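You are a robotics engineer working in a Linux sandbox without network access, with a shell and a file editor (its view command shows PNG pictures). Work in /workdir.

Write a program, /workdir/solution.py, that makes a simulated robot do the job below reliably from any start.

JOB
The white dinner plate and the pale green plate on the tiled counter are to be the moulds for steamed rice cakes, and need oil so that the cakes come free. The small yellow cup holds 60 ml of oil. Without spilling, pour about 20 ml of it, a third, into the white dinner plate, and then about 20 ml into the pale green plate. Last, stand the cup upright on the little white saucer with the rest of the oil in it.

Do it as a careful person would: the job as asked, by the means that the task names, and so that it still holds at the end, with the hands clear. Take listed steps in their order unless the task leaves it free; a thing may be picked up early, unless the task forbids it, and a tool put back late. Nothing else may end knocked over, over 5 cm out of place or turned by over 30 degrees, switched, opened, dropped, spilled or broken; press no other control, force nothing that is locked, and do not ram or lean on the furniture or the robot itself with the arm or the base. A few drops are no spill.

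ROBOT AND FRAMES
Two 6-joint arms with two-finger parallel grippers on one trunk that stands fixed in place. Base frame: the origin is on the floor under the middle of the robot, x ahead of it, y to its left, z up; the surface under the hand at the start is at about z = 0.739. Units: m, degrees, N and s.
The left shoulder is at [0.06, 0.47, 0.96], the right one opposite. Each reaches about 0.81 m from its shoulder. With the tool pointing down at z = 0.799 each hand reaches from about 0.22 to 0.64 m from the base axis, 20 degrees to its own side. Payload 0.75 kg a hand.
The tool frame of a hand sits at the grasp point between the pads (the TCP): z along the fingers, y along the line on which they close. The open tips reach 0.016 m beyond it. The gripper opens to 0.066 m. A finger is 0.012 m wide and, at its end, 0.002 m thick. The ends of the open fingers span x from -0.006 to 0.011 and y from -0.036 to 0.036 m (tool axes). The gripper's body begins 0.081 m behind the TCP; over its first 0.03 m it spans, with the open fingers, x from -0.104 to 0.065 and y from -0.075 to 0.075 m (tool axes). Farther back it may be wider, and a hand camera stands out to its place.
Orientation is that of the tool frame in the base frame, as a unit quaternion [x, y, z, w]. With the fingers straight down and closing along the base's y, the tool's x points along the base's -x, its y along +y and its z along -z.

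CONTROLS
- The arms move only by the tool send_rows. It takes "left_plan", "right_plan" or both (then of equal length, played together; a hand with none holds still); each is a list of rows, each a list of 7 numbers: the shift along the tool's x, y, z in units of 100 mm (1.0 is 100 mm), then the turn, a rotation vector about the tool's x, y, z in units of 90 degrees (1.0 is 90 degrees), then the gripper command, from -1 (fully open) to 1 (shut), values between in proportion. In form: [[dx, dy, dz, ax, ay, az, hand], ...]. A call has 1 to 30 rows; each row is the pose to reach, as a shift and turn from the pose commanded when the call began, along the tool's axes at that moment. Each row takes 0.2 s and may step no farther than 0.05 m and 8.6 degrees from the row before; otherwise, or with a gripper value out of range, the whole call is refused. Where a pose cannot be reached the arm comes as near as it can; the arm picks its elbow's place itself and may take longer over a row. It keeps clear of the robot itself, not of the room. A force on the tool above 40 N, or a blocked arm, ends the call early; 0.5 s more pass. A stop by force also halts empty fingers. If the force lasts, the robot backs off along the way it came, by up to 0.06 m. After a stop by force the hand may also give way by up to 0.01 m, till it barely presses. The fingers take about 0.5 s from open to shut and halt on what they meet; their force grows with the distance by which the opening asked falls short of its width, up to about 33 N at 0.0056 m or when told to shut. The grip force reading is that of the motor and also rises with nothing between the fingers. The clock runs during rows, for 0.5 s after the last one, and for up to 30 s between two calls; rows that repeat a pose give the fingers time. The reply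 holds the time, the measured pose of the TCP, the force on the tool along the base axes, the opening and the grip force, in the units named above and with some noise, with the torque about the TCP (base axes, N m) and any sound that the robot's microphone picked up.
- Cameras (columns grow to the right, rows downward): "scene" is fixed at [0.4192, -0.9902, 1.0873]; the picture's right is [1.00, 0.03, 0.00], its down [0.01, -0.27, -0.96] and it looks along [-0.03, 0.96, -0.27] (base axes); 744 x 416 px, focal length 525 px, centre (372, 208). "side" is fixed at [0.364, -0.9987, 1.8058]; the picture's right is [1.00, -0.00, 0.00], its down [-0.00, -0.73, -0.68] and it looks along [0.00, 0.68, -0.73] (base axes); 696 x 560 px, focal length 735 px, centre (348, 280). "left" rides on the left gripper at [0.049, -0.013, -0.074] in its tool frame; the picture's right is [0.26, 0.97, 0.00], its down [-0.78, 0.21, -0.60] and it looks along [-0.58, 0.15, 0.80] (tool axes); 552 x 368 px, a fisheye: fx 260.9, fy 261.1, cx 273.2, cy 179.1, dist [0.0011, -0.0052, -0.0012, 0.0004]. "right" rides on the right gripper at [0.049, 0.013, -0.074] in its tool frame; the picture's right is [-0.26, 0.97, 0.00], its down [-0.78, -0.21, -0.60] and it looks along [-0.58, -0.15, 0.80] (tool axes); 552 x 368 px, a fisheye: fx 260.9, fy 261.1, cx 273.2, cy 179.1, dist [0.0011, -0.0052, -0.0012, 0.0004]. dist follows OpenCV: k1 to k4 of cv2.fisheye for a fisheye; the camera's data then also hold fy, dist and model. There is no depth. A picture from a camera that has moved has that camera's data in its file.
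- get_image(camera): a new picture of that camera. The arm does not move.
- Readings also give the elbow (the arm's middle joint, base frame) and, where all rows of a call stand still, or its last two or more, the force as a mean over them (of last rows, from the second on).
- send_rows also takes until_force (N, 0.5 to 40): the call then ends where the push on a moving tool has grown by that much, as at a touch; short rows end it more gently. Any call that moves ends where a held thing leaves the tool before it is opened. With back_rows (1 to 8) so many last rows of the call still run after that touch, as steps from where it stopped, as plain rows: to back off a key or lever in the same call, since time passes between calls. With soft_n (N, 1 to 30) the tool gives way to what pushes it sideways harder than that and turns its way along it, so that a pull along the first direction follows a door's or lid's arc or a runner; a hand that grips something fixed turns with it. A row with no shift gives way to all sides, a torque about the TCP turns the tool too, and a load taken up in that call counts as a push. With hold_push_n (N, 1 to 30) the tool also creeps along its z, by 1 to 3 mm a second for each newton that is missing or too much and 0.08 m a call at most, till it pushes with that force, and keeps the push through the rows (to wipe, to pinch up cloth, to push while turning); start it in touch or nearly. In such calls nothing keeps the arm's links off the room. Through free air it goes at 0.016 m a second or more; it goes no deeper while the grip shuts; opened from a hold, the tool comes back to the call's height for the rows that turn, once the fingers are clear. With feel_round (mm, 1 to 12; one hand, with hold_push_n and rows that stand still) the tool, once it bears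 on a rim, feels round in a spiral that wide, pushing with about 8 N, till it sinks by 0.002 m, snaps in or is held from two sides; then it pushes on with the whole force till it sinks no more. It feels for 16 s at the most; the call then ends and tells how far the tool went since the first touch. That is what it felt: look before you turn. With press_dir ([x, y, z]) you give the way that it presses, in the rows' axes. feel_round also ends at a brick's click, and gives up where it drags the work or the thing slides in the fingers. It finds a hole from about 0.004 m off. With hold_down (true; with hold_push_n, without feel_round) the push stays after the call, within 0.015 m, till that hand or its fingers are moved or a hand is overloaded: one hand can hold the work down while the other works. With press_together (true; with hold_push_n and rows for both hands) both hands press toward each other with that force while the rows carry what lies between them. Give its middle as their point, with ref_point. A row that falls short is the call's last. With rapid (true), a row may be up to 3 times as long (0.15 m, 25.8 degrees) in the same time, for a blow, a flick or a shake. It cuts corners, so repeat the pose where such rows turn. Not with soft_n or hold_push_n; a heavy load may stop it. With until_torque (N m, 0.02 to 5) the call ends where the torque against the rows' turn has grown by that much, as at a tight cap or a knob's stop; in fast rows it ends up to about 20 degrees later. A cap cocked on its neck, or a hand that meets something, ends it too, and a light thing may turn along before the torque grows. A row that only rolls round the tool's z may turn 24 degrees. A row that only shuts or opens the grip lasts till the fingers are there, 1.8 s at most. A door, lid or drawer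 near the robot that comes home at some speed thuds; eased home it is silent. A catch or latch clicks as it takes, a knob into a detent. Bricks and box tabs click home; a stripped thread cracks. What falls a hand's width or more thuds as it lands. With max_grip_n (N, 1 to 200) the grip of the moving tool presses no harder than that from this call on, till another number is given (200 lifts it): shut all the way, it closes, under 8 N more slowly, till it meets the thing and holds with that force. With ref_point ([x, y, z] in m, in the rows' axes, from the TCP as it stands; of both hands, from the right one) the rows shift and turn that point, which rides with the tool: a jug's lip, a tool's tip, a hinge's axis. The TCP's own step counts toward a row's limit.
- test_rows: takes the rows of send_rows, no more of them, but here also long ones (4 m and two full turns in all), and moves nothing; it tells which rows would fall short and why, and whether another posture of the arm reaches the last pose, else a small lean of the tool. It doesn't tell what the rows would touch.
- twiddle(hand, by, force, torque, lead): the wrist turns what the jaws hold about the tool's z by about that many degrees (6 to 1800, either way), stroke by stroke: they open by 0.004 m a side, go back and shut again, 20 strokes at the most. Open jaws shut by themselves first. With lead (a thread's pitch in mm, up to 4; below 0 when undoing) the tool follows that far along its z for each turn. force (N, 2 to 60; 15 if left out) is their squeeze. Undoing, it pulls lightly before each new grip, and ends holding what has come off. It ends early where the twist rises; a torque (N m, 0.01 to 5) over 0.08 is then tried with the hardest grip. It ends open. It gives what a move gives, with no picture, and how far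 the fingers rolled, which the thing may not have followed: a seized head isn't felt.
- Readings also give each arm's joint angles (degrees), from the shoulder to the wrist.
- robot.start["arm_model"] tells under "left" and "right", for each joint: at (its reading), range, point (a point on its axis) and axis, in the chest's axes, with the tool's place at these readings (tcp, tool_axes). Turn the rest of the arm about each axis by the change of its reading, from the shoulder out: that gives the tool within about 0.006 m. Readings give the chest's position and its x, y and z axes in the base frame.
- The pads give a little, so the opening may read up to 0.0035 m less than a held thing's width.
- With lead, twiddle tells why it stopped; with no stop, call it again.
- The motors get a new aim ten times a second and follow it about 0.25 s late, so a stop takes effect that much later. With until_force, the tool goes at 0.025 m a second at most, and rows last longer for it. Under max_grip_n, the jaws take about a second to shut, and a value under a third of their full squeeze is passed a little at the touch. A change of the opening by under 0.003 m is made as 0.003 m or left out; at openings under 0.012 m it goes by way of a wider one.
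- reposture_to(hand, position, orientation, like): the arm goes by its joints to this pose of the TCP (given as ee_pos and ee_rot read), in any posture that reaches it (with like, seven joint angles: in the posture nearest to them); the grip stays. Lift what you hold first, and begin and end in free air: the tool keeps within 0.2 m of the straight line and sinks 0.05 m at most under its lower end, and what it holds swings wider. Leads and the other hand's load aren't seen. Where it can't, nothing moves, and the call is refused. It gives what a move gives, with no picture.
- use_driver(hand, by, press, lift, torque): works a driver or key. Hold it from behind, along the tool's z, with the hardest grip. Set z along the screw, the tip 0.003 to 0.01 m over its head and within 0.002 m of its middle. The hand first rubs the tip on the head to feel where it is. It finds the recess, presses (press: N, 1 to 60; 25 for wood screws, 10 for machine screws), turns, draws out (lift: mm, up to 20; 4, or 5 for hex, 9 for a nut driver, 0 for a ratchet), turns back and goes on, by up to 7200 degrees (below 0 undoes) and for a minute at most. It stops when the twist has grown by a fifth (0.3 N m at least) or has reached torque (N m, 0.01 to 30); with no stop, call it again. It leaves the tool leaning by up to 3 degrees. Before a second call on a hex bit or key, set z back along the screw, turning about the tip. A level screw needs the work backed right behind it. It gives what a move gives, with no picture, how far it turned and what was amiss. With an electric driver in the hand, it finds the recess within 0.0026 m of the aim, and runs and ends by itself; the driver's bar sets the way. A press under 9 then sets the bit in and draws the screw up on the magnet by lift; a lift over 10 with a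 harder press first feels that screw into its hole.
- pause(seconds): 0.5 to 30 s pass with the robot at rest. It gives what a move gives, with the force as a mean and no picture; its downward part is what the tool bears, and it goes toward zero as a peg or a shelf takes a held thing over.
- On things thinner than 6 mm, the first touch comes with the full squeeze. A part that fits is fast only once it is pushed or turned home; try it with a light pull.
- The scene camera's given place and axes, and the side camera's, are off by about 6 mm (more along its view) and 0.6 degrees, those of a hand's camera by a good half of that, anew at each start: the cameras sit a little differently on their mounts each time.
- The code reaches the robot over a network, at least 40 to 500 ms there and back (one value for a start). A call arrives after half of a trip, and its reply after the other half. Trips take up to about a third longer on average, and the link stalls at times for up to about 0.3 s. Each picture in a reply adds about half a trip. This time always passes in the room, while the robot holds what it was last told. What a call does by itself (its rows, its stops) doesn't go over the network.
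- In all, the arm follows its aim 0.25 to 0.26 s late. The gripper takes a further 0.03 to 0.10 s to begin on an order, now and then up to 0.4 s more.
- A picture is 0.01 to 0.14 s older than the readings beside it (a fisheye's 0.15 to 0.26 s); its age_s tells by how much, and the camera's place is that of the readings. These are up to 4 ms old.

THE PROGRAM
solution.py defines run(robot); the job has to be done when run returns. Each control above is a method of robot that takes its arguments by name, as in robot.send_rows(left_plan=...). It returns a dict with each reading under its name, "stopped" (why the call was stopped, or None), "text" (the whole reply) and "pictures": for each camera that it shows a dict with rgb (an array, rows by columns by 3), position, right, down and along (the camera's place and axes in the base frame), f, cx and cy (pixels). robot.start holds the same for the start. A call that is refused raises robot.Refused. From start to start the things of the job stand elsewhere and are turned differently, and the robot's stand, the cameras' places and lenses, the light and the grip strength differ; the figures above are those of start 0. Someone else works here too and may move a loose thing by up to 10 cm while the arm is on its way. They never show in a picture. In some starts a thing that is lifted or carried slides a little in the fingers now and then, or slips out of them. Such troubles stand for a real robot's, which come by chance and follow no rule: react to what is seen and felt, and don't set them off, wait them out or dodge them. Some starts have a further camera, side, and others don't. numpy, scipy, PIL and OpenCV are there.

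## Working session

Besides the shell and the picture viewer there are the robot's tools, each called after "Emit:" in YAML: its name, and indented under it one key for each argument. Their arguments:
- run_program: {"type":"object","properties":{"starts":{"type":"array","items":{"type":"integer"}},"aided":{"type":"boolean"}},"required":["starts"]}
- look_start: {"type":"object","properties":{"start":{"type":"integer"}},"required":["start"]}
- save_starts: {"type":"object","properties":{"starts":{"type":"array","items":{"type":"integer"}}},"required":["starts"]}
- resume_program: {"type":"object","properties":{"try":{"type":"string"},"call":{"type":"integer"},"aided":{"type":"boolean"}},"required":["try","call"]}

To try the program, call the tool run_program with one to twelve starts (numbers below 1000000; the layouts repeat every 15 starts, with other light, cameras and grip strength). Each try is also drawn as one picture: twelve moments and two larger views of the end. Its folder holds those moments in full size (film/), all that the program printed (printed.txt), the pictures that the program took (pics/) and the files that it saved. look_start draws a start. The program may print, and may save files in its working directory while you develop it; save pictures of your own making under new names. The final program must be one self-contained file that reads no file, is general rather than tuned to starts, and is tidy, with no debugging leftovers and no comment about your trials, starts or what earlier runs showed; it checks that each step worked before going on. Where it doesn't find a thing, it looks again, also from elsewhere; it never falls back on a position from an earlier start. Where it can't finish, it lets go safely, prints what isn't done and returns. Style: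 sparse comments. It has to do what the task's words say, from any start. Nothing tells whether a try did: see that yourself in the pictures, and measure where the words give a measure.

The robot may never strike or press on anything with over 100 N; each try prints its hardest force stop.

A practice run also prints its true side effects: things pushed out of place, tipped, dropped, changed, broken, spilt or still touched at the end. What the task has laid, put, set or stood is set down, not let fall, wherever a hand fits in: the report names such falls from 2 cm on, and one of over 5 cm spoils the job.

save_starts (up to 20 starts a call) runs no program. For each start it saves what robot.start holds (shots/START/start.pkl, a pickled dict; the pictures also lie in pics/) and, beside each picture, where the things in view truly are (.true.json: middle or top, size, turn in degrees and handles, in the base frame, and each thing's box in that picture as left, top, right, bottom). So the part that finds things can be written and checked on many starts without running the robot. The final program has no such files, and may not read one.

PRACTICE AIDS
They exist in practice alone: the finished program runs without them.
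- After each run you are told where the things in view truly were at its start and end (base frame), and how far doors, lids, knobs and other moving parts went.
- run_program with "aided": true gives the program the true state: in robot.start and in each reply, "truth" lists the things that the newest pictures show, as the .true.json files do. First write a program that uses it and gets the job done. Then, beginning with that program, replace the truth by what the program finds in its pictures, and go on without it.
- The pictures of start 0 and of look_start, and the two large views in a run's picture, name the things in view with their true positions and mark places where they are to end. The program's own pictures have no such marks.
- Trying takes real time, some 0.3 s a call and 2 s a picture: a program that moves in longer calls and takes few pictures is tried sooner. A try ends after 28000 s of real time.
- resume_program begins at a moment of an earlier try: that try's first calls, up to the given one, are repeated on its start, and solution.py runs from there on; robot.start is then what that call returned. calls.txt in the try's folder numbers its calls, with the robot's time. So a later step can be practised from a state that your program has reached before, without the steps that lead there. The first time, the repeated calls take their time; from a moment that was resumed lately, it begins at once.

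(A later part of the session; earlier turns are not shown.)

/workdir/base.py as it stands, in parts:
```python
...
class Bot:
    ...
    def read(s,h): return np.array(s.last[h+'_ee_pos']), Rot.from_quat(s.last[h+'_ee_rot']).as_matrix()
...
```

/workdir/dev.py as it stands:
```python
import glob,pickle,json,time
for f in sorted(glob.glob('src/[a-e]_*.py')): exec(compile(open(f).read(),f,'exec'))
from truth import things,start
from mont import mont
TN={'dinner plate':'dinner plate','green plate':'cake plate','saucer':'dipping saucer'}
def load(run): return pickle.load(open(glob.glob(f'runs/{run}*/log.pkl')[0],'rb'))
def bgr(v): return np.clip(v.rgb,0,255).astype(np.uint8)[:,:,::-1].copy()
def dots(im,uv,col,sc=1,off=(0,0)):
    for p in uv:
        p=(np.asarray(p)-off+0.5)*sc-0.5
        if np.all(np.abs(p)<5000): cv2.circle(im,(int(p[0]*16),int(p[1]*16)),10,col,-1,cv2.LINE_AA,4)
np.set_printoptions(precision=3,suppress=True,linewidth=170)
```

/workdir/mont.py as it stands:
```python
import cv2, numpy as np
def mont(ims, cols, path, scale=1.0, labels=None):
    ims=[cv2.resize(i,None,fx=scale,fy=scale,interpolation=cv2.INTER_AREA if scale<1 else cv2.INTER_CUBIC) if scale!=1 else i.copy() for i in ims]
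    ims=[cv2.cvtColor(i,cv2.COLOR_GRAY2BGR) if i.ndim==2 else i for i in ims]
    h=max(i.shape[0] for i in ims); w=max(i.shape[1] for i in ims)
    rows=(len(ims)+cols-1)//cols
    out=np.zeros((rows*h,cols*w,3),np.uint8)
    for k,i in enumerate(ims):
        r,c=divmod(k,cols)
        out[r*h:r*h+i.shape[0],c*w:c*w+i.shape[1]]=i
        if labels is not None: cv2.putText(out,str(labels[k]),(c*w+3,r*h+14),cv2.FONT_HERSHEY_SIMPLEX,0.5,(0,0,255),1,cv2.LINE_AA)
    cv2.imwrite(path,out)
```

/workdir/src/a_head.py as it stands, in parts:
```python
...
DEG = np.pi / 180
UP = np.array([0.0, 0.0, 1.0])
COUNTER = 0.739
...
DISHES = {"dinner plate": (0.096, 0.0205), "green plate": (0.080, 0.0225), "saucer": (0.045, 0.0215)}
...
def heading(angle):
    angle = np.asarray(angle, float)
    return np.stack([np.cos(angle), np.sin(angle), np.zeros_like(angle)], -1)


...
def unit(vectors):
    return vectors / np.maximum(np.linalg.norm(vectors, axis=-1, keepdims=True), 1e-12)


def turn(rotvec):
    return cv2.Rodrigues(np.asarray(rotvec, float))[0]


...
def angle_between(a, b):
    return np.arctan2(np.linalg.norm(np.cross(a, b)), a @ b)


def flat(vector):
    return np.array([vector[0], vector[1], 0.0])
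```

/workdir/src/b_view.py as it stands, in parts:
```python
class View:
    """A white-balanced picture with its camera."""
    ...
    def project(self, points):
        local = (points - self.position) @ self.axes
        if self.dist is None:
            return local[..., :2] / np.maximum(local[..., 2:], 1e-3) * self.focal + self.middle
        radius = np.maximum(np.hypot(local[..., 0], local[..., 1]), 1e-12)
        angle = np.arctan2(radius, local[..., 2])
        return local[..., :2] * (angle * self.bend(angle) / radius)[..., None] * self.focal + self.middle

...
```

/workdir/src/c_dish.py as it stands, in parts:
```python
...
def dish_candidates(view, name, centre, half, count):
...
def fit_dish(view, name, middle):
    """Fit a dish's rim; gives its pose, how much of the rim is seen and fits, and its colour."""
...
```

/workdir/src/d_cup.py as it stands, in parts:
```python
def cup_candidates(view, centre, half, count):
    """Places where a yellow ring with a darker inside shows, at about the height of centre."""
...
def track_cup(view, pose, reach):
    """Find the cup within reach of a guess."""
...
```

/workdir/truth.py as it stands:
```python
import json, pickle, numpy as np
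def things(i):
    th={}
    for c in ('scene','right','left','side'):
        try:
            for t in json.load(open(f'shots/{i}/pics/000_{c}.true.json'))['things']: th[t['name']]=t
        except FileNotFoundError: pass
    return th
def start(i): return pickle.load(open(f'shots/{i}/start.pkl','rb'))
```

```bash
cd /workdir; cat > t7.py <<'E'
from dev import *
obs=[]
for st in (1,8,12):
    log=load(f'005_start{st}/'[:-1]) if st!=1 else pickle.load(open('runs/005_start1/log.pkl','rb'))
    s=start(st); th=things(st)
    for k,e in enumerate(log):
        h=e['cam']
        if h=='scene': continue
        v=View(e['pic'],View(s['pictures'][h]).gain)
        for name in DISHES:
            tr=np.array(th[TN[name]]['centre']); tr[2]=COUNTER+DISHES[name][1]
            if angle_between(unit(v.position-tr),UP)>58*DEG: continue
            ds=[fit_dish(v,name,m) for m in dish_candidates(v,name,tr,(0.06,0.06),2)]
            ds=[d for d in ds if d and d['fits']>0.85 and d['seen']>0.55]
            if ds: obs.append((st,h,k,name,tr,ds[0]['middle'],e['last'],v.position))
        tr=np.array(th['small cup']['centre']); tr[2]=0.794
        for m in cup_candidates(v,tr,(0.06,0.06),1):
            c=track_cup(v,(m,UP),0.006)
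            if c and c['fits']>0.8 and c['seen']>0.9 and np.linalg.norm(m-v.position)<0.33: obs.append((st,h,k,'cup',tr,c['middle'],e['last'],v.position))
pickle.dump(obs,open('obs.pkl','wb')); print(len(obs))
E
python3 t7.py; cat > t8.py <<'E'
from dev import *
from scipy.optimize import least_squares
obs=pickle.load(open('obs.pkl','rb'))
def chain(m,q):
    R=np.eye(3); t=np.zeros(3); P=[];A=[]
    for j in (0,1,3,4,5,6):
        a=np.array(m['axis'][j]);p=np.array(m['point'][j])+[0,0,0.96]
        P.append(R@p+t);A.append(R@a)
        Q=turn(a*(q[j]-m['at'][j])*DEG); t=R@(p-Q@p)+t; R=R@Q
    return np.array(P),np.array(A)
for st in (1,8,12):
  for h in ('right','left'):
    m=start(st)['arm_model'][h]; O=[o for o in obs if o[0]==st and o[1]==h]
    for mode in ('none','tool','joints','joints+sag','joints+sag+lash'):
        rows=[];rhs=[];raw=[]
        for _,_,k,name,tr,me,last,cp in O:
            P,A=chain(m,last[h+'_joint angles']); p=np.array(last[h+'_ee_pos']); R=Rotation.from_quat(last[h+'_ee_rot']).as_matrix()
            J=np.cross(A,me-P).T*DEG
            masses=[((P[1]+P[2])/2,0.8,1),((P[2]+P[4])/2,0.7,2),((P[4]+p)/2,0.6,5)]
            tau=np.array([sum(A[j]@np.cross(c-P[j],[0,0,-9.8*ms]) for c,ms,lim in masses if j<=lim) for j in range(6)])
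            cols=[R*0.002,np.cross(R.T,me-cp).T*DEG*(3 if mode=='tool' else 0.4)]
            if mode=='tool': cols[0]=R*0.02
            if mode.startswith('joints'): cols.append(J*2)
            if 'sag' in mode: cols.append(J*tau*np.array([0,0.3,0.5,2,2,0]))
            if 'lash' in mode: cols.append(J*np.tanh(tau/0.1)*1.0)
            if mode=='none': cols=[np.zeros((3,1))]
            ray=unit(me-cp); d=np.linalg.norm(me-cp); W=(np.eye(3)-np.outer(ray,ray)*0.6)/0.002
            rows.append(W@np.hstack(cols)); rhs.append(W@(tr-me)); raw.append((np.hstack(cols),tr-me))
        Am=np.vstack(rows);b=np.concatenate(rhs); x=np.linalg.solve(Am.T@Am+np.eye(Am.shape[1]),Am.T@b)
        res=np.array([e-c@x for c,e in raw])*1e3
        print(st,h,len(O),f'{mode:16}',np.round(np.sqrt((res**2).mean(0)),1),'max',np.round(np.abs(res).max(),0), np.round(x[6:12]*2,1) if 'joints' in mode else '', np.round(x[13:17]*[0.3,0.5,2,2],2) if 'sag' in mode else '',np.round(x[19:],1) if 'lash' in mode else '')
E
python3 t8.py
```

```text
106
1 right 22 none             [11.7 12.4  8.6] max 26.0   
1 right 22 tool             [8.8 7.4 8.2] max 19.0   
1 right 22 joints           [5.4 5.7 4. ] max 15.0 [ 1.6  0.8 -1.5 -4.1  1.4  4.3]  
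1 right 22 joints+sag       [5.5 5.4 3.6] max 13.0 [ 1.7  1.7  0.2 -4.1  1.5  4.4] [-0.06 -0.73 -1.63 -0.39] 
1 right 22 joints+sag+lash  [5.5 5.5 3.6] max 13.0 [ 1.7  1.3 -0.  -4.1  1.5  4.4] [-0.06 -0.64 -2.27  0.52] [ 0.3 -0.   0.2 -0.2  0. ]
1 left 22 none             [6.9 8.3 4.6] max 18.0   
1 left 22 tool             [5.3 5.7 3.9] max 15.0   
1 left 22 joints           [4.7 4.3 2. ] max 13.0 [ 0.   0.7 -0.8 -0.3  1.6  1.7]  
1 left 22 joints+sag       [4.7 4.1 2.1] max 11.0 [ 0.2 -1.7 -1.6 -0.6  0.5  1.9] [ 0.24  0.8  -1.27  0.03] 
1 left 22 joints+sag+lash  [4.6 4.1 2.1] max 11.0 [ 0.2 -1.2 -1.  -0.7  0.5  2. ] [ 0.22  0.66  0.76 -1.87] [-0.3 -0.3 -0.5  0.4 -0. ]
8 right 12 none             [3.2 5.4 4.4] max 17.0   
8 right 12 tool             [2.9 4.5 2.3] max 14.0   
8 right 12 joints           [2.5 4.3 2.4] max 13.0 [ 0.1 -0.2 -0.1  0.1 -0.1 -0.7]  
8 right 12 joints+sag       [2.4 4.2 2.3] max 13.0 [ 0.2 -0.6 -0.2 -0.2  0.1 -0.5] [ 0.07 -0.05 -1.33  1.46] 
8 right 12 joints+sag+lash  [2.4 4.2 2.4] max 12.0 [ 0.3 -0.4 -0.2 -0.4  0.1 -0.4] [ 0.07 -0.07 -0.2   0.6 ] [-0.1 -0.  -0.3  0.3  0. ]
8 left 17 none             [4.8 8.5 6.4] max 17.0   
8 left 17 tool             [4.6 4.7 3.7] max 10.0   
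8 left 17 joints           [2.5 1.3 3.1] max 10.0 [-0.8  0.2 -0.6  1.3  1.8  1.6]  
8 left 17 joints+sag       [2.4 1.2 3.1] max 10.0 [-0.8  0.5 -0.3  1.3  1.8  1.6] [-0.02 -0.13 -0.51 -0.06] 
8 left 17 joints+sag+lash  [2.4 1.2 3.2] max 10.0 [-0.8  0.4 -0.3  1.3  1.8  1.7] [-0.03 -0.11 -0.11  0.06] [ 0.1 -0.1 -0.1 -0.   0. ]
12 right 11 none             [8.7 7.2 6.2] max 13.0   
12 right 11 tool             [5.8 4.9 8.4] max 15.0   
12 right 11 joints           [1.9 1.7 3.1] max 7.0 [ 1.2 -0.4 -0.  -1.8 -1.5  2.3]  
12 right 11 joints+sag       [1.8 1.7 3.1] max 7.0 [ 1.2 -0.2 -0.  -1.7 -1.6  2.3] [-0.03  0.02 -0.45 -0.6 ] 
12 right 11 joints+sag+lash  [1.8 1.6 3.1] max 7.0 [ 1.2 -0.1 -0.  -1.8 -1.6  2.3] [-0.03  0.02 -0.05 -0.68] [-0.  -0.  -0.1  0.   0. ]
12 left 22 none             [12.6  9.4 10.8] max 33.0   
12 left 22 tool             [7.2 5.8 5.5] max 19.0   
12 left 22 joints           [5.2 5.5 5.7] max 18.0 [ 0.1 -0.9  1.5  1.4 -1.3  4.9]  
12 left 22 joints+sag       [5.  5.5 5.3] max 16.0 [ 0.1 -2.7  0.9  1.3 -2.   4.9] [ 0.17  0.59  0.08 -0.54] 
12 left 22 joints+sag+lash  [5.  5.5 5.3] max 16.0 [ 0.1 -2.2  0.7  1.3 -2.   4.9] [ 0.18  0.59  0.18 -0.39] [-0.6  0.2 -0.  -0.   0. ]
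```

```bash
cd /workdir; cat > src/e_kin.py <<'E'

class Linkage:
    """An arm's geometry. Joints: waist, shoulder, elbow, forearm roll, wrist bend, wrist roll."""

    def __init__(self, model, chest):
        point = np.array(model["point"], float)
        self.shoulder = point[1] + chest
        self.upper = np.linalg.norm(point[3] - point[1])
        self.fore = np.linalg.norm(point[5] - point[3])
        self.hand = np.linalg.norm(model["tcp"] - point[5])

    def joints(self, position, axes):
        """Joint angles for one tool pose or many; a pose too far away gives a straight elbow."""
        z = axes[..., 2]
        wrist = position - self.hand * z - self.shoulder
        reach = np.linalg.norm(wrist, axis=-1)
        waist = np.arctan2(wrist[..., 1], wrist[..., 0])
        elbow = np.arccos(np.clip((reach ** 2 - self.upper ** 2 - self.fore ** 2) / (2 * self.upper * self.fore), -1, 1))
        shoulder = (np.arcsin(wrist[..., 2] / reach)
                    + np.arctan2(self.fore * np.sin(elbow), self.upper + self.fore * np.cos(elbow)))
        slope = (shoulder - elbow)[..., None]
        forearm = heading(waist) * np.cos(slope) + UP * np.sin(slope)
        level = heading(waist + np.pi / 2)
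        hinge = unit(np.cross(forearm, z))
        return np.stack([waist, shoulder, elbow, twist(level, hinge, forearm),
                         np.arccos(np.clip(np.sum(forearm * z, -1), -1, 1)), twist(hinge, axes[..., 1], z)], -1)

    def chain(self, q):
        """The tool's position and axes, and each joint's place and axis."""
        out, level = heading(q[0]), heading(q[0] + np.pi / 2)
        elbow = self.shoulder + self.upper * (out * np.cos(q[1]) + UP * np.sin(q[1]))
        forearm = out * np.cos(q[1] - q[2]) + UP * np.sin(q[1] - q[2])
        wrist = elbow + self.fore * forearm
        hinge = turn(forearm * q[3]) @ level
        z = turn(hinge * q[4]) @ forearm
        y = turn(z * q[5]) @ hinge
        return (wrist + self.hand * z, np.column_stack([np.cross(y, z), y, z]),
                np.array([self.shoulder, self.shoulder, elbow, wrist, wrist, wrist]),
                np.array([UP, -level, level, forearm, hinge, z]))

    def pose(self, q):
        return self.chain(q)[:2]

E
python3 - <<'E'
s=open('/workdir/src/a_head.py').read()
s=s.replace('''def flat(vector):''','''def twist(start, end, axis):
    return np.arctan2(np.sum(np.cross(start, end) * axis, -1), np.sum(start * end, -1))


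def flat(vector):''')
open('/workdir/src/a_head.py','w').write(s)
E
cat > t9.py <<'E'
from dev import *
for st in (1,8,12):
    log=pickle.load(open(f'runs/005_start{st}/log.pkl','rb')); s=start(st)
    for h in ('right','left'):
        if h=='right' and st!=1: continue
        K=Linkage(s['arm_model'][h],np.array(s['chest position'])); prev=None; rows=[]
        for e in log:
            if e['cam']!=h: continue
            l=e['last']; p=np.array(l[h+'_ee_pos']); R=Rotation.from_quat(l[h+'_ee_rot']).as_matrix()
            q=K.joints(p,R); qc=K.joints(*e['cmd'][h]); assert np.allclose(K.pose(q)[0],p,atol=1e-5) and np.allclose(K.pose(q)[1],R,atol=1e-5)
            if prev is not None: rows.append(np.r_[(qc-q)/DEG,(q-prev)/DEG])
            prev=q
        r=np.array(rows)
        print(st,h,' | '.join(f"{np.median(r[r[:,6+j]>2,j]):.2f} {np.median(r[r[:,6+j]<-2,j]):.2f} ({np.std(r[r[:,6+j]>2,j]):.2f})" for j in range(6)))
for run,st,h in (('004',0,'right'),('006',2,'left')):
    K=Linkage(start(st)['arm_model'][h],np.array([0,0,0.96])); prev=None
    for e in load(run):
        if e['cam']!=h or 'later' in e['tag']: continue
        l=e['last']; q=K.joints(np.array(l[h+'_ee_pos']),Rotation.from_quat(l[h+'_ee_rot']).as_matrix()); qc=K.joints(*e['cmd'][h])
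        if prev is not None and (run=='004' or e['tag'] in('down','shut','lifted')): print(run,f"{e['tag']:8}",np.round((qc-q)/DEG,2),np.round((q-prev)/DEG,1))
        prev=q
# fingertips
for h in ('right','left'):
    T=[]
    for i in range(15):
        s=start(i); v=View(s['pictures'][h]); p=np.array(s[h+'_ee_pos']); R=Rotation.from_quat(s[h+'_ee_rot']).as_matrix()
        o=R.T@(v.position-p); row=[]
        for sg in (-1,1):
            uv=v.project(p+R@[0.011,sg*0.034,0.016]); d=unit(v.project(p+R@[0.012,sg*0.033,0.017])-uv)
            yy,xx=np.nonzero(v.grey<0.4*v.white); P=np.c_[xx,yy]; P=P[np.linalg.norm(P-uv,axis=1)<22]
            row+=list(P[np.argmax(P@d)]-uv)
        T.append(np.r_[row,o*1e3])
    T=np.array(T); print(h,np.round(np.median(T,0),1),np.round(T.std(0),1)); print(np.round(T[:,:4].T).astype(int))
E
python3 t9.py
```

```text
1 right 0.13 -0.13 (0.08) | 1.47 -0.54 (0.12) | 0.46 -0.14 (0.19) | 0.15 -0.18 (0.24) | -0.05 -0.32 (0.35) | 0.29 -0.15 (0.13)
1 left 0.16 -0.05 (0.09) | 1.30 -0.44 (0.28) | 0.30 -0.09 (0.17) | 0.15 -0.05 (0.34) | 0.14 -0.16 (0.21) | 0.16 -0.20 (0.40)
8 left 0.09 -0.09 (0.03) | 1.40 -0.32 (0.26) | 0.41 0.16 (0.28) | 0.12 -0.06 (0.18) | -0.07 -0.69 (0.26) | 0.26 -0.10 (0.20)
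12 left 0.09 -0.20 (0.07) | 1.17 -0.32 (0.15) | 0.38 0.01 (0.11) | 0.29 0.23 (0.19) | -0.07 -0.43 (0.14) | 0.05 -0.30 (0.17)
004 down     [ 0.13 -0.57  0.44  0.15 -0.14 -0.17] [ 0.1 -5.3  0.6 -1.6 -5.5  2.3]
004 shut     [ 0.05 -0.45  0.36  0.53 -0.06 -0.44] [ 0.1 -0.1  0.1 -0.4 -0.1  0.3]
004 lifted   [-0.01  1.84 -0.24  0.51 -0.03 -0.53] [ 0.1  5.3 -0.7  2.   8.5 -3. ]
004 over     [-0.22  1.42  0.5  -0.32 -0.23  0.1 ] [-24.6   6.1  12.8  -1.5  -9.2  -6.1]
004 tilt10   [-0.22  1.2  -0.19 -0.3  -0.08  0.22] [ -5.    0.4   0.   14.1  -0.4 -15.2]
004 tilt20   [-0.35  0.09 -0.42 -0.07  0.57  0.01] [ -4.9   0.2  -0.9  13.2   1.9 -14.1]
004 tilt30   [-0.34 -0.46 -0.35 -0.28  0.    0.05] [ -4.9  -1.6  -1.7  11.5   5.4 -12.2]
004 tilt40   [-0.23 -0.52 -0.42 -0.29 -0.01  0.1 ] [-4.6 -3.1 -2.1  8.9  6.4 -9.6]
004 back     [ 0.15  1.1   0.23 -0.68  0.18  0.6 ] [ 19.1   4.4   5.  -47.3 -13.6  50.6]
006 down     [ 0.1  -0.72  0.3   0.   -0.14 -0.1 ] [ 0.1 -4.8  2.6 -0.1 -8.3  0.1]
006 shut     [ 0.11 -0.39  0.36 -0.   -0.53 -0.09] [ 0. -0. -0. -0.  0.  0.]
006 lifted   [ 0.1   2.41  0.05 -0.2  -0.32  0.02] [ 0.   3.5 -1.2  0.1  7.6  0. ]
right [  3.2   7.   -0.6   5.4  48.9  12.8 -74.1] [4.  3.9 6.1 6.7 0.4 0.5 0.1]
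[[ -3   6   2   4   3  12   2   0   7   8   7   0   5  -2   1]
 [  3   3  10  14   3   9   6   3   2   0  12  10  10   7   8]
 [ -5  10   7  -3   4  -3   3  -2   5  -2   9  -1  10 -12  -3]
 [  3   4  10  15   5  -9   6   3   2   4 -11   9  10   9   8]]
left [ -1.2   2.8  -4.8   3.2  49.  -12.7 -74.1] [6.4 9.9 5.9 5.3 0.6 0.5 0.1]
[[ -9  -2  17  -7  -1   3  -6  -1   2   6  -2  11  -2  -2   0]
 [  2   8 -14   3 -15 -22   6  16   3  -5   5   0   7   9  -7]
 [-14  -1  -2  -3  -6  -5  -6  -8   1   8  -5   0 -10 -16  -3]
 [  0  10  -4   3  -4   6   6  13   3  -3   5  -1   4   4  -7]]
```

```bash
cd /workdir && ls -la . src runs && cat src/a_head.py src/b_view.py src/c_dish.py
```

```text
.:
total 276
drwxr-xr-x  8 agent agent   4096 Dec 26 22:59 .
drwxr-xr-x 22 root  root    4096 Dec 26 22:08 ..
-rw-r--r--  1 agent agent   3446 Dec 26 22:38 base.py
-rw-r--r--  1 agent agent   1364 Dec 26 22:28 cam.py
-rw-r--r--  1 agent agent    669 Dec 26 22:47 dev.py
-rw-r--r--  1 agent agent   1117 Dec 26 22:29 exp1.py
-rw-r--r--  1 agent agent   1573 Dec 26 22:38 exp2.py
-rw-r--r--  1 agent agent   1662 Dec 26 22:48 exp3.py
-rw-r--r--  1 agent agent    713 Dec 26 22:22 mont.py
-rw-r--r--  1 agent agent 143845 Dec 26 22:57 obs.pkl
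drwxr-xr-x  2 agent agent   4096 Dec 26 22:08 pics
-rw-r--r--  1 agent agent   1567 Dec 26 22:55 poses.pkl
drwxr-xr-x  9 agent agent   4096 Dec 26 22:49 runs
drwxr-xr-x 17 agent agent   4096 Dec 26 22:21 shots
-rw-r--r--  1 agent agent    584 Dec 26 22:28 showlog.py
-rw-r--r--  1 agent agent  20593 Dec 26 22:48 solution.py
drwxr-xr-x  2 agent agent   4096 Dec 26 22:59 src
drwxr-xr-x  3 agent agent   4096 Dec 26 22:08 start0
-rw-r--r--  1 agent agent    868 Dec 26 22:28 t1.py
-rw-r--r--  1 agent agent    782 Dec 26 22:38 t2.py
-rw-r--r--  1 agent agent   1147 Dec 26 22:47 t3.py
-rw-r--r--  1 agent agent   1836 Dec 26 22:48 t4.py
-rw-r--r--  1 agent agent   3299 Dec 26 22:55 t5.py
-rw-r--r--  1 agent agent    749 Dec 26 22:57 t6.py
-rw-r--r--  1 agent agent   1097 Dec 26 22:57 t7.py
-rw-r--r--  1 agent agent   2037 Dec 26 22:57 t8.py
-rw-r--r--  1 agent agent   2023 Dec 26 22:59 t9.py
-rw-r--r--  1 agent agent    339 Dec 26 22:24 truth.py
drwxr-xr-x  2 agent agent   4096 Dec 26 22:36 v

runs:
total 36
drwxr-xr-x 9 agent agent 4096 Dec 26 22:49 .
drwxr-xr-x 8 agent agent 4096 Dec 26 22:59 ..
drwxr-xr-x 4 agent agent 4096 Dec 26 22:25 002_start0
drwxr-xr-x 4 agent agent 4096 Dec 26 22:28 003_start0
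drwxr-xr-x 4 agent agent 4096 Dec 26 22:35 004_start0
drwxr-xr-x 4 agent agent 4096 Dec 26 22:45 005_start1
drwxr-xr-x 4 agent agent 4096 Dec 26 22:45 005_start12
drwxr-xr-x 4 agent agent 4096 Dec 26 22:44 005_start8
drwxr-xr-x 4 agent agent 4096 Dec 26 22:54 006_start2

src:
total 40
drwxr-xr-x 2 agent agent 4096 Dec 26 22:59 .
drwxr-xr-x 8 agent agent 4096 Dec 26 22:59 ..
-rw-r--r-- 1 agent agent 1819 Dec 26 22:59 a_head.py
-rw-r--r-- 1 agent agent 6113 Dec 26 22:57 b_view.py
-rw-r--r-- 1 agent agent 3945 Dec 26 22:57 c_dish.py
-rw-r--r-- 1 agent agent 8706 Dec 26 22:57 d_cup.py
-rw-r--r-- 1 agent agent 2185 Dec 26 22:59 e_kin.py
"""Pour a third of the oil into each of two plates and stand the cup on the saucer."""
import cv2
import numpy as np
from scipy import ndimage
from scipy.signal import fftconvolve
from scipy.spatial.transform import Rotation

DEG = np.pi / 180
UP = np.array([0.0, 0.0, 1.0])
COUNTER = 0.739

# Rim radius and rim height of the dishes.
DISHES = {"dinner plate": (0.096, 0.0205), "green plate": (0.080, 0.0225), "saucer": (0.045, 0.0215)}

# The cup's frame sits in the middle of its rim, z up. Profiles are (radius, z).
CUP_HEIGHT = 0.055
RIM = np.array([[25.5, -1.5], [23.4, 0.0], [21.4, -1.25]]) / 1000
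TAPER = 0.03
HANDLE = np.array([[30, -11], [36, -11], [42, -11], [48, -12], [53, -15], [57, -20], [58.5, -26],
                   [57, -32], [53, -37], [48, -40], [42, -41], [36, -41], [30, -41]]) / 1000


def heading(angle):
    angle = np.asarray(angle, float)
    return np.stack([np.cos(angle), np.sin(angle), np.zeros_like(angle)], -1)


def bearing(vector):
    return np.arctan2(vector[1], vector[0])


def wrap(angle):
    return (angle + np.pi) % (2 * np.pi) - np.pi


def unit(vectors):
    return vectors / np.maximum(np.linalg.norm(vectors, axis=-1, keepdims=True), 1e-12)


def turn(rotvec):
    return cv2.Rodrigues(np.asarray(rotvec, float))[0]


def rotvec_of(matrix):
    return Rotation.from_matrix(matrix).as_rotvec()


def swing(start, end):
    """The least rotation that takes one unit vector to another."""
    axis = np.cross(start, end)
    return turn(unit(axis) * np.arctan2(np.linalg.norm(axis), start @ end))


def angle_between(a, b):
    return np.arctan2(np.linalg.norm(np.cross(a, b)), a @ b)


def twist(start, end, axis):
    return np.arctan2(np.sum(np.cross(start, end) * axis, -1), np.sum(start * end, -1))


def flat(vector):
    return np.array([vector[0], vector[1], 0.0])


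class View:
    """A white-balanced picture with its camera."""

    def __init__(self, picture, gain=None):
        self.position = np.array(picture["position"], float)
        u, _, vt = np.linalg.svd(np.column_stack([picture["right"], picture["down"], picture["along"]]))
        self.axes = u @ vt
        self.focal = np.array([picture["f"], picture.get("fy", picture["f"])], float)
        self.middle = np.array([picture["cx"], picture["cy"]], float)
        self.dist = np.array(picture["dist"]) if picture.get("model") == "fisheye" else None
        raw = np.asarray(picture["rgb"], np.float32)[..., :3]
        self.gain = self.white_gain(raw) if gain is None else gain
        self.rgb = cv2.GaussianBlur(raw * self.gain, (0, 0), 0.6)
        red, green, blue = np.moveaxis(self.rgb, -1, 0)
        self.grey = (red + green + blue) / 3
        self.white = float(np.percentile(self.grey, 88))
        self.gold = (np.minimum(red, green) - blue) / self.white
        strength = (np.minimum(red, green) - blue - 0.5 * np.abs(red - 1.08 * green)) / (self.grey + 0.15 * self.white)
        self.yellow = np.clip((strength - 0.12) / 0.25, 0, 1)

    def white_gain(self, raw):
        x, y = np.meshgrid(np.arange(0.35, 0.75, 0.01), np.arange(-0.45, 0.45, 0.01))
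        uv = self.project(np.dstack([x, y, np.full_like(x, COUNTER)]))
        colours = self.sample(raw, uv)[self.inside(uv, raw.shape)]
        if len(colours) < 50:
            colours = raw.reshape(-1, 3)
        level = colours.mean(1)
        bright = colours[level >= 0.7 * np.percentile(level, 90)] + 1
        return 1 / np.median(bright / bright.mean(1, keepdims=True), 0).astype(np.float32)

    def bend(self, angle):
        square, k = angle * angle, self.dist
        return 1 + square * (k[0] + square * (k[1] + square * (k[2] + square * k[3])))

    def project(self, points):
        local = (points - self.position) @ self.axes
        if self.dist is None:
            return local[..., :2] / np.maximum(local[..., 2:], 1e-3) * self.focal + self.middle
        radius = np.maximum(np.hypot(local[..., 0], local[..., 1]), 1e-12)
        angle = np.arctan2(radius, local[..., 2])
        return local[..., :2] * (angle * self.bend(angle) / radius)[..., None] * self.focal + self.middle

    def inside(self, uv, shape=None):
        rows, columns = (shape or self.grey.shape)[:2]
        ok = (uv[..., 0] > 2) & (uv[..., 0] < columns - 3) & (uv[..., 1] > 2) & (uv[..., 1] < rows - 3)
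        if self.dist is not None:
            ok &= np.linalg.norm(uv - self.middle, axis=-1) < 0.48 * columns
        return ok

    @staticmethod
    def sample(image, uv):
        grid = np.clip(uv, -1e4, 1e4).astype(np.float32)
        if grid.ndim == 2:
            return cv2.remap(image, grid[None], None, cv2.INTER_LINEAR)[0]
        return cv2.remap(image, grid, None, cv2.INTER_LINEAR)

    def plan(self, centre, half, step, height):
        """Points of a level grid, and their pixels."""
        x, y = np.meshgrid(np.arange(-half[0], half[0], step) + centre[0],
                           np.arange(-half[1], half[1], step) + centre[1], indexing="ij")
        points = np.dstack([x, y, np.full_like(x, height)])
        return points, self.project(points)

    def rescaled(self, point, factor):
        """Where a thing is that looks so many times its size when taken to be at this point."""
        return self.position + (point - self.position) / factor


def posed(pose, change):
    """A (middle, axis) pose after a shift and a tilt."""
    frame = swing(UP, pose[1])
    return pose[0] + change[:3], unit(frame @ np.array([change[3], change[4], 1.0]))


def fit_outline(view, pose, outline, edge_strength, windows, spread, least, change=np.zeros(5)):
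    """Slide a round thing's outline onto the picture's edges.

    outline(pose) gives points and their outward directions; spread is how far the pose may be off.
    Returns the change of pose and, for each point, whether it is seen, its edge's distance and its strength.
    """
    for window in windows:
        points, outward = outline(posed(pose, change))
        uv = view.project(points)
        ray = unit(points - view.position)
        along = unit(view.project(points + 1e-4 * np.cross(ray, outward)) - uv)
        normal = np.column_stack([along[:, 1], -along[:, 0]])
        normal *= np.sign(np.sum(normal * (view.project(points + 1e-4 * outward) - uv), 1))[:, None]
        offsets = np.arange(-window - 1.5, window + 1.51, 0.25)
        strength, seen = edge_strength(uv[:, None] + normal[:, None] * offsets[None, :, None], along)
        peak = (strength >= np.roll(strength, 1, 1)) & (strength >= np.roll(strength, -1, 1))
        strength = strength * peak * (np.abs(offsets) <= window)
        best = np.argmax(strength * np.exp(-0.5 * (offsets / (window + 0.5)) ** 2), 1)
        height = strength[np.arange(len(best)), best] * seen
        weight = 2 * np.clip(height / least - 0.5, 0, 1)
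        edge = uv + normal * offsets[best][:, None]

        def misfit(trial):
            return np.sum((view.project(outline(posed(pose, trial))[0]) - edge) * normal, 1)

        error = -offsets[best]
        slope = np.column_stack([(misfit(change + nudge) - error) / 1e-5 for nudge in np.eye(5) * 1e-5])
        step = np.zeros(5)
        for _ in range(6):
            trust = weight / (1 + ((error + slope @ step) / max(0.5, 0.3 * window)) ** 2)
            step = -np.linalg.solve(slope.T @ (slope * trust[:, None]) + np.diag(spread ** -2.0),
                                    slope.T @ (trust * error) + change / spread ** 2)
        change = change + step
    return change, seen, np.where(weight > 0.8, np.abs(misfit(change)), np.inf), height


def ring(pose, count):
    """Outward unit vectors round a pose's axis."""
    return heading(np.arange(count) * 2 * np.pi / count) @ swing(UP, pose[1]).T


def peaks(score, count, gap):
    top = (score == ndimage.maximum_filter(score, size=(len(score), gap, gap), mode="nearest")) & (score > 0)
    spots = np.argwhere(top)
    return [tuple(s) for s in spots[np.argsort(-score[top])[:count]]]


def dish_layers(view):
    """Brightness and tints as the rim edges show in them, and where neither hand nor cup is in the way."""
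    if not hasattr(view, "layers"):
        red, green, blue = np.moveaxis(np.log(view.rgb + 0.1 * view.white), -1, 0)
        view.layers = np.dstack([(red + green + blue) / 3, 1.5 * (green - red), 1.0 * (green - blue)])
        blocked = cv2.GaussianBlur(view.yellow, (0, 0), 1.0) > 0.6
        if view.dist is not None:
            dark = cv2.morphologyEx(np.uint8(view.grey < 0.3 * view.white), cv2.MORPH_OPEN, np.ones((5, 5)))
            labels = ndimage.label(dark)[0]
            blocked |= np.isin(labels, labels[-1][labels[-1] > 0])
        view.clear = 1 - cv2.dilate(np.float32(blocked), np.ones((7, 7)))
    return view.layers, view.clear


def dish_candidates(view, name, centre, half, count):
    radius, height = DISHES[name]
    step = 0.002 if radius < 0.06 else 0.003
    layers, clear = dish_layers(view)
    points, uv = view.plan(centre, np.asarray(half) + 1.15 * radius, step, COUNTER + height)
    plan = cv2.GaussianBlur(view.sample(layers, uv), (0, 0), 0.7)
    seen = cv2.erode(np.float32((view.sample(clear, uv) > 0.5) & view.inside(uv)), np.ones((3, 3)))
    gradient = cv2.Sobel(plan, -1, 0, 1) / 8 + 1j * cv2.Sobel(plan, -1, 1, 0) / 8
    double = np.sum(gradient ** 2, -1)
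    power = np.sqrt(np.abs(double))
    power = power / (power + 0.012) * seen
    double = np.exp(1j * np.angle(double))
    factors = np.arange(0.88, 1.13, step / radius)
    span = np.arange(-int(1.2 * radius / step), int(1.2 * radius / step) + 1) * step
    offset = span[:, None] + 1j * span[None, :]
    phase = np.exp(-2j * np.angle(offset))
    scores = []
    for factor in factors:
        band = np.exp(-0.5 * ((np.abs(offset) - factor * radius) / (0.7 * step)) ** 2)
        band /= band.sum()
        vote = sum(fftconvolve(power * double ** n, band * phase ** n, "same").real for n in (1, 2, 3)) / 3
        scores.append(vote / (0.25 + 0.75 * np.maximum(fftconvolve(seen, band, "same"), 0.25)))
    near = np.all(np.abs(points[..., :2] - centre[:2]) <= half, -1)
    return [view.rescaled(points[i, j], factors[k])
            for k, i, j in peaks(np.array(scores) * near, count, int(0.4 * radius / step) | 1)]


def fit_dish(view, name, middle):
    """Fit a dish's rim; gives its pose, how much of the rim is seen and fits, and its colour."""
    radius = DISHES[name][0]
    layers, clear = dish_layers(view)

    def outline(pose):
        outward = ring(pose, 120)
        return pose[0] + radius * outward, outward

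    def edge_strength(uv, along):
        profile = sum(view.sample(layers, uv + along[:, None] * s) for s in (-1.5, 0, 1.5)) / 3
        rise = ndimage.gaussian_filter1d(profile, 2, axis=1, order=1, mode="nearest") * 4
        seen = np.mean((view.sample(clear, uv) > 0.5) & view.inside(uv), 1) > 0.8
        return np.linalg.norm(rise, axis=-1) ** 0.5, seen

    wide = np.clip(0.005 * view.focal[0] / np.linalg.norm(middle - view.position), 3, 8)
    spread = np.array([0.01, 0.01, 0.01, 1.0 * DEG, 1.0 * DEG])
    change, seen, error, _ = fit_outline(view, (middle, UP), outline, edge_strength,
                                         (wide, wide, 0.6 * wide, 2, 2, 1.5), spread, 0.08)
    pose = posed((middle, UP), change)
    inner = np.concatenate([pose[0] + f * radius * ring(pose, 40) for f in (0.2, 0.45, 0.65, 0.85)])
    uv = view.project(inner)
    colours = view.sample(view.rgb, uv)[(view.sample(clear, uv) > 0.5) & view.inside(uv)] + 1
    if len(colours) < 10:
        return None
    grey = colours.mean(1)
    return {"middle": pose[0], "axis": pose[1], "seen": seen.mean(),
            "fits": np.sum(seen & (error < 0.8)) / max(seen.sum(), 1),
            "green": np.median((colours[:, 1] - colours[:, 0]) / grey),
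            "warm": np.median((colours[:, 1] - colours[:, 2]) / grey),
            "bright": np.percentile(grey, 20) / view.white}
```

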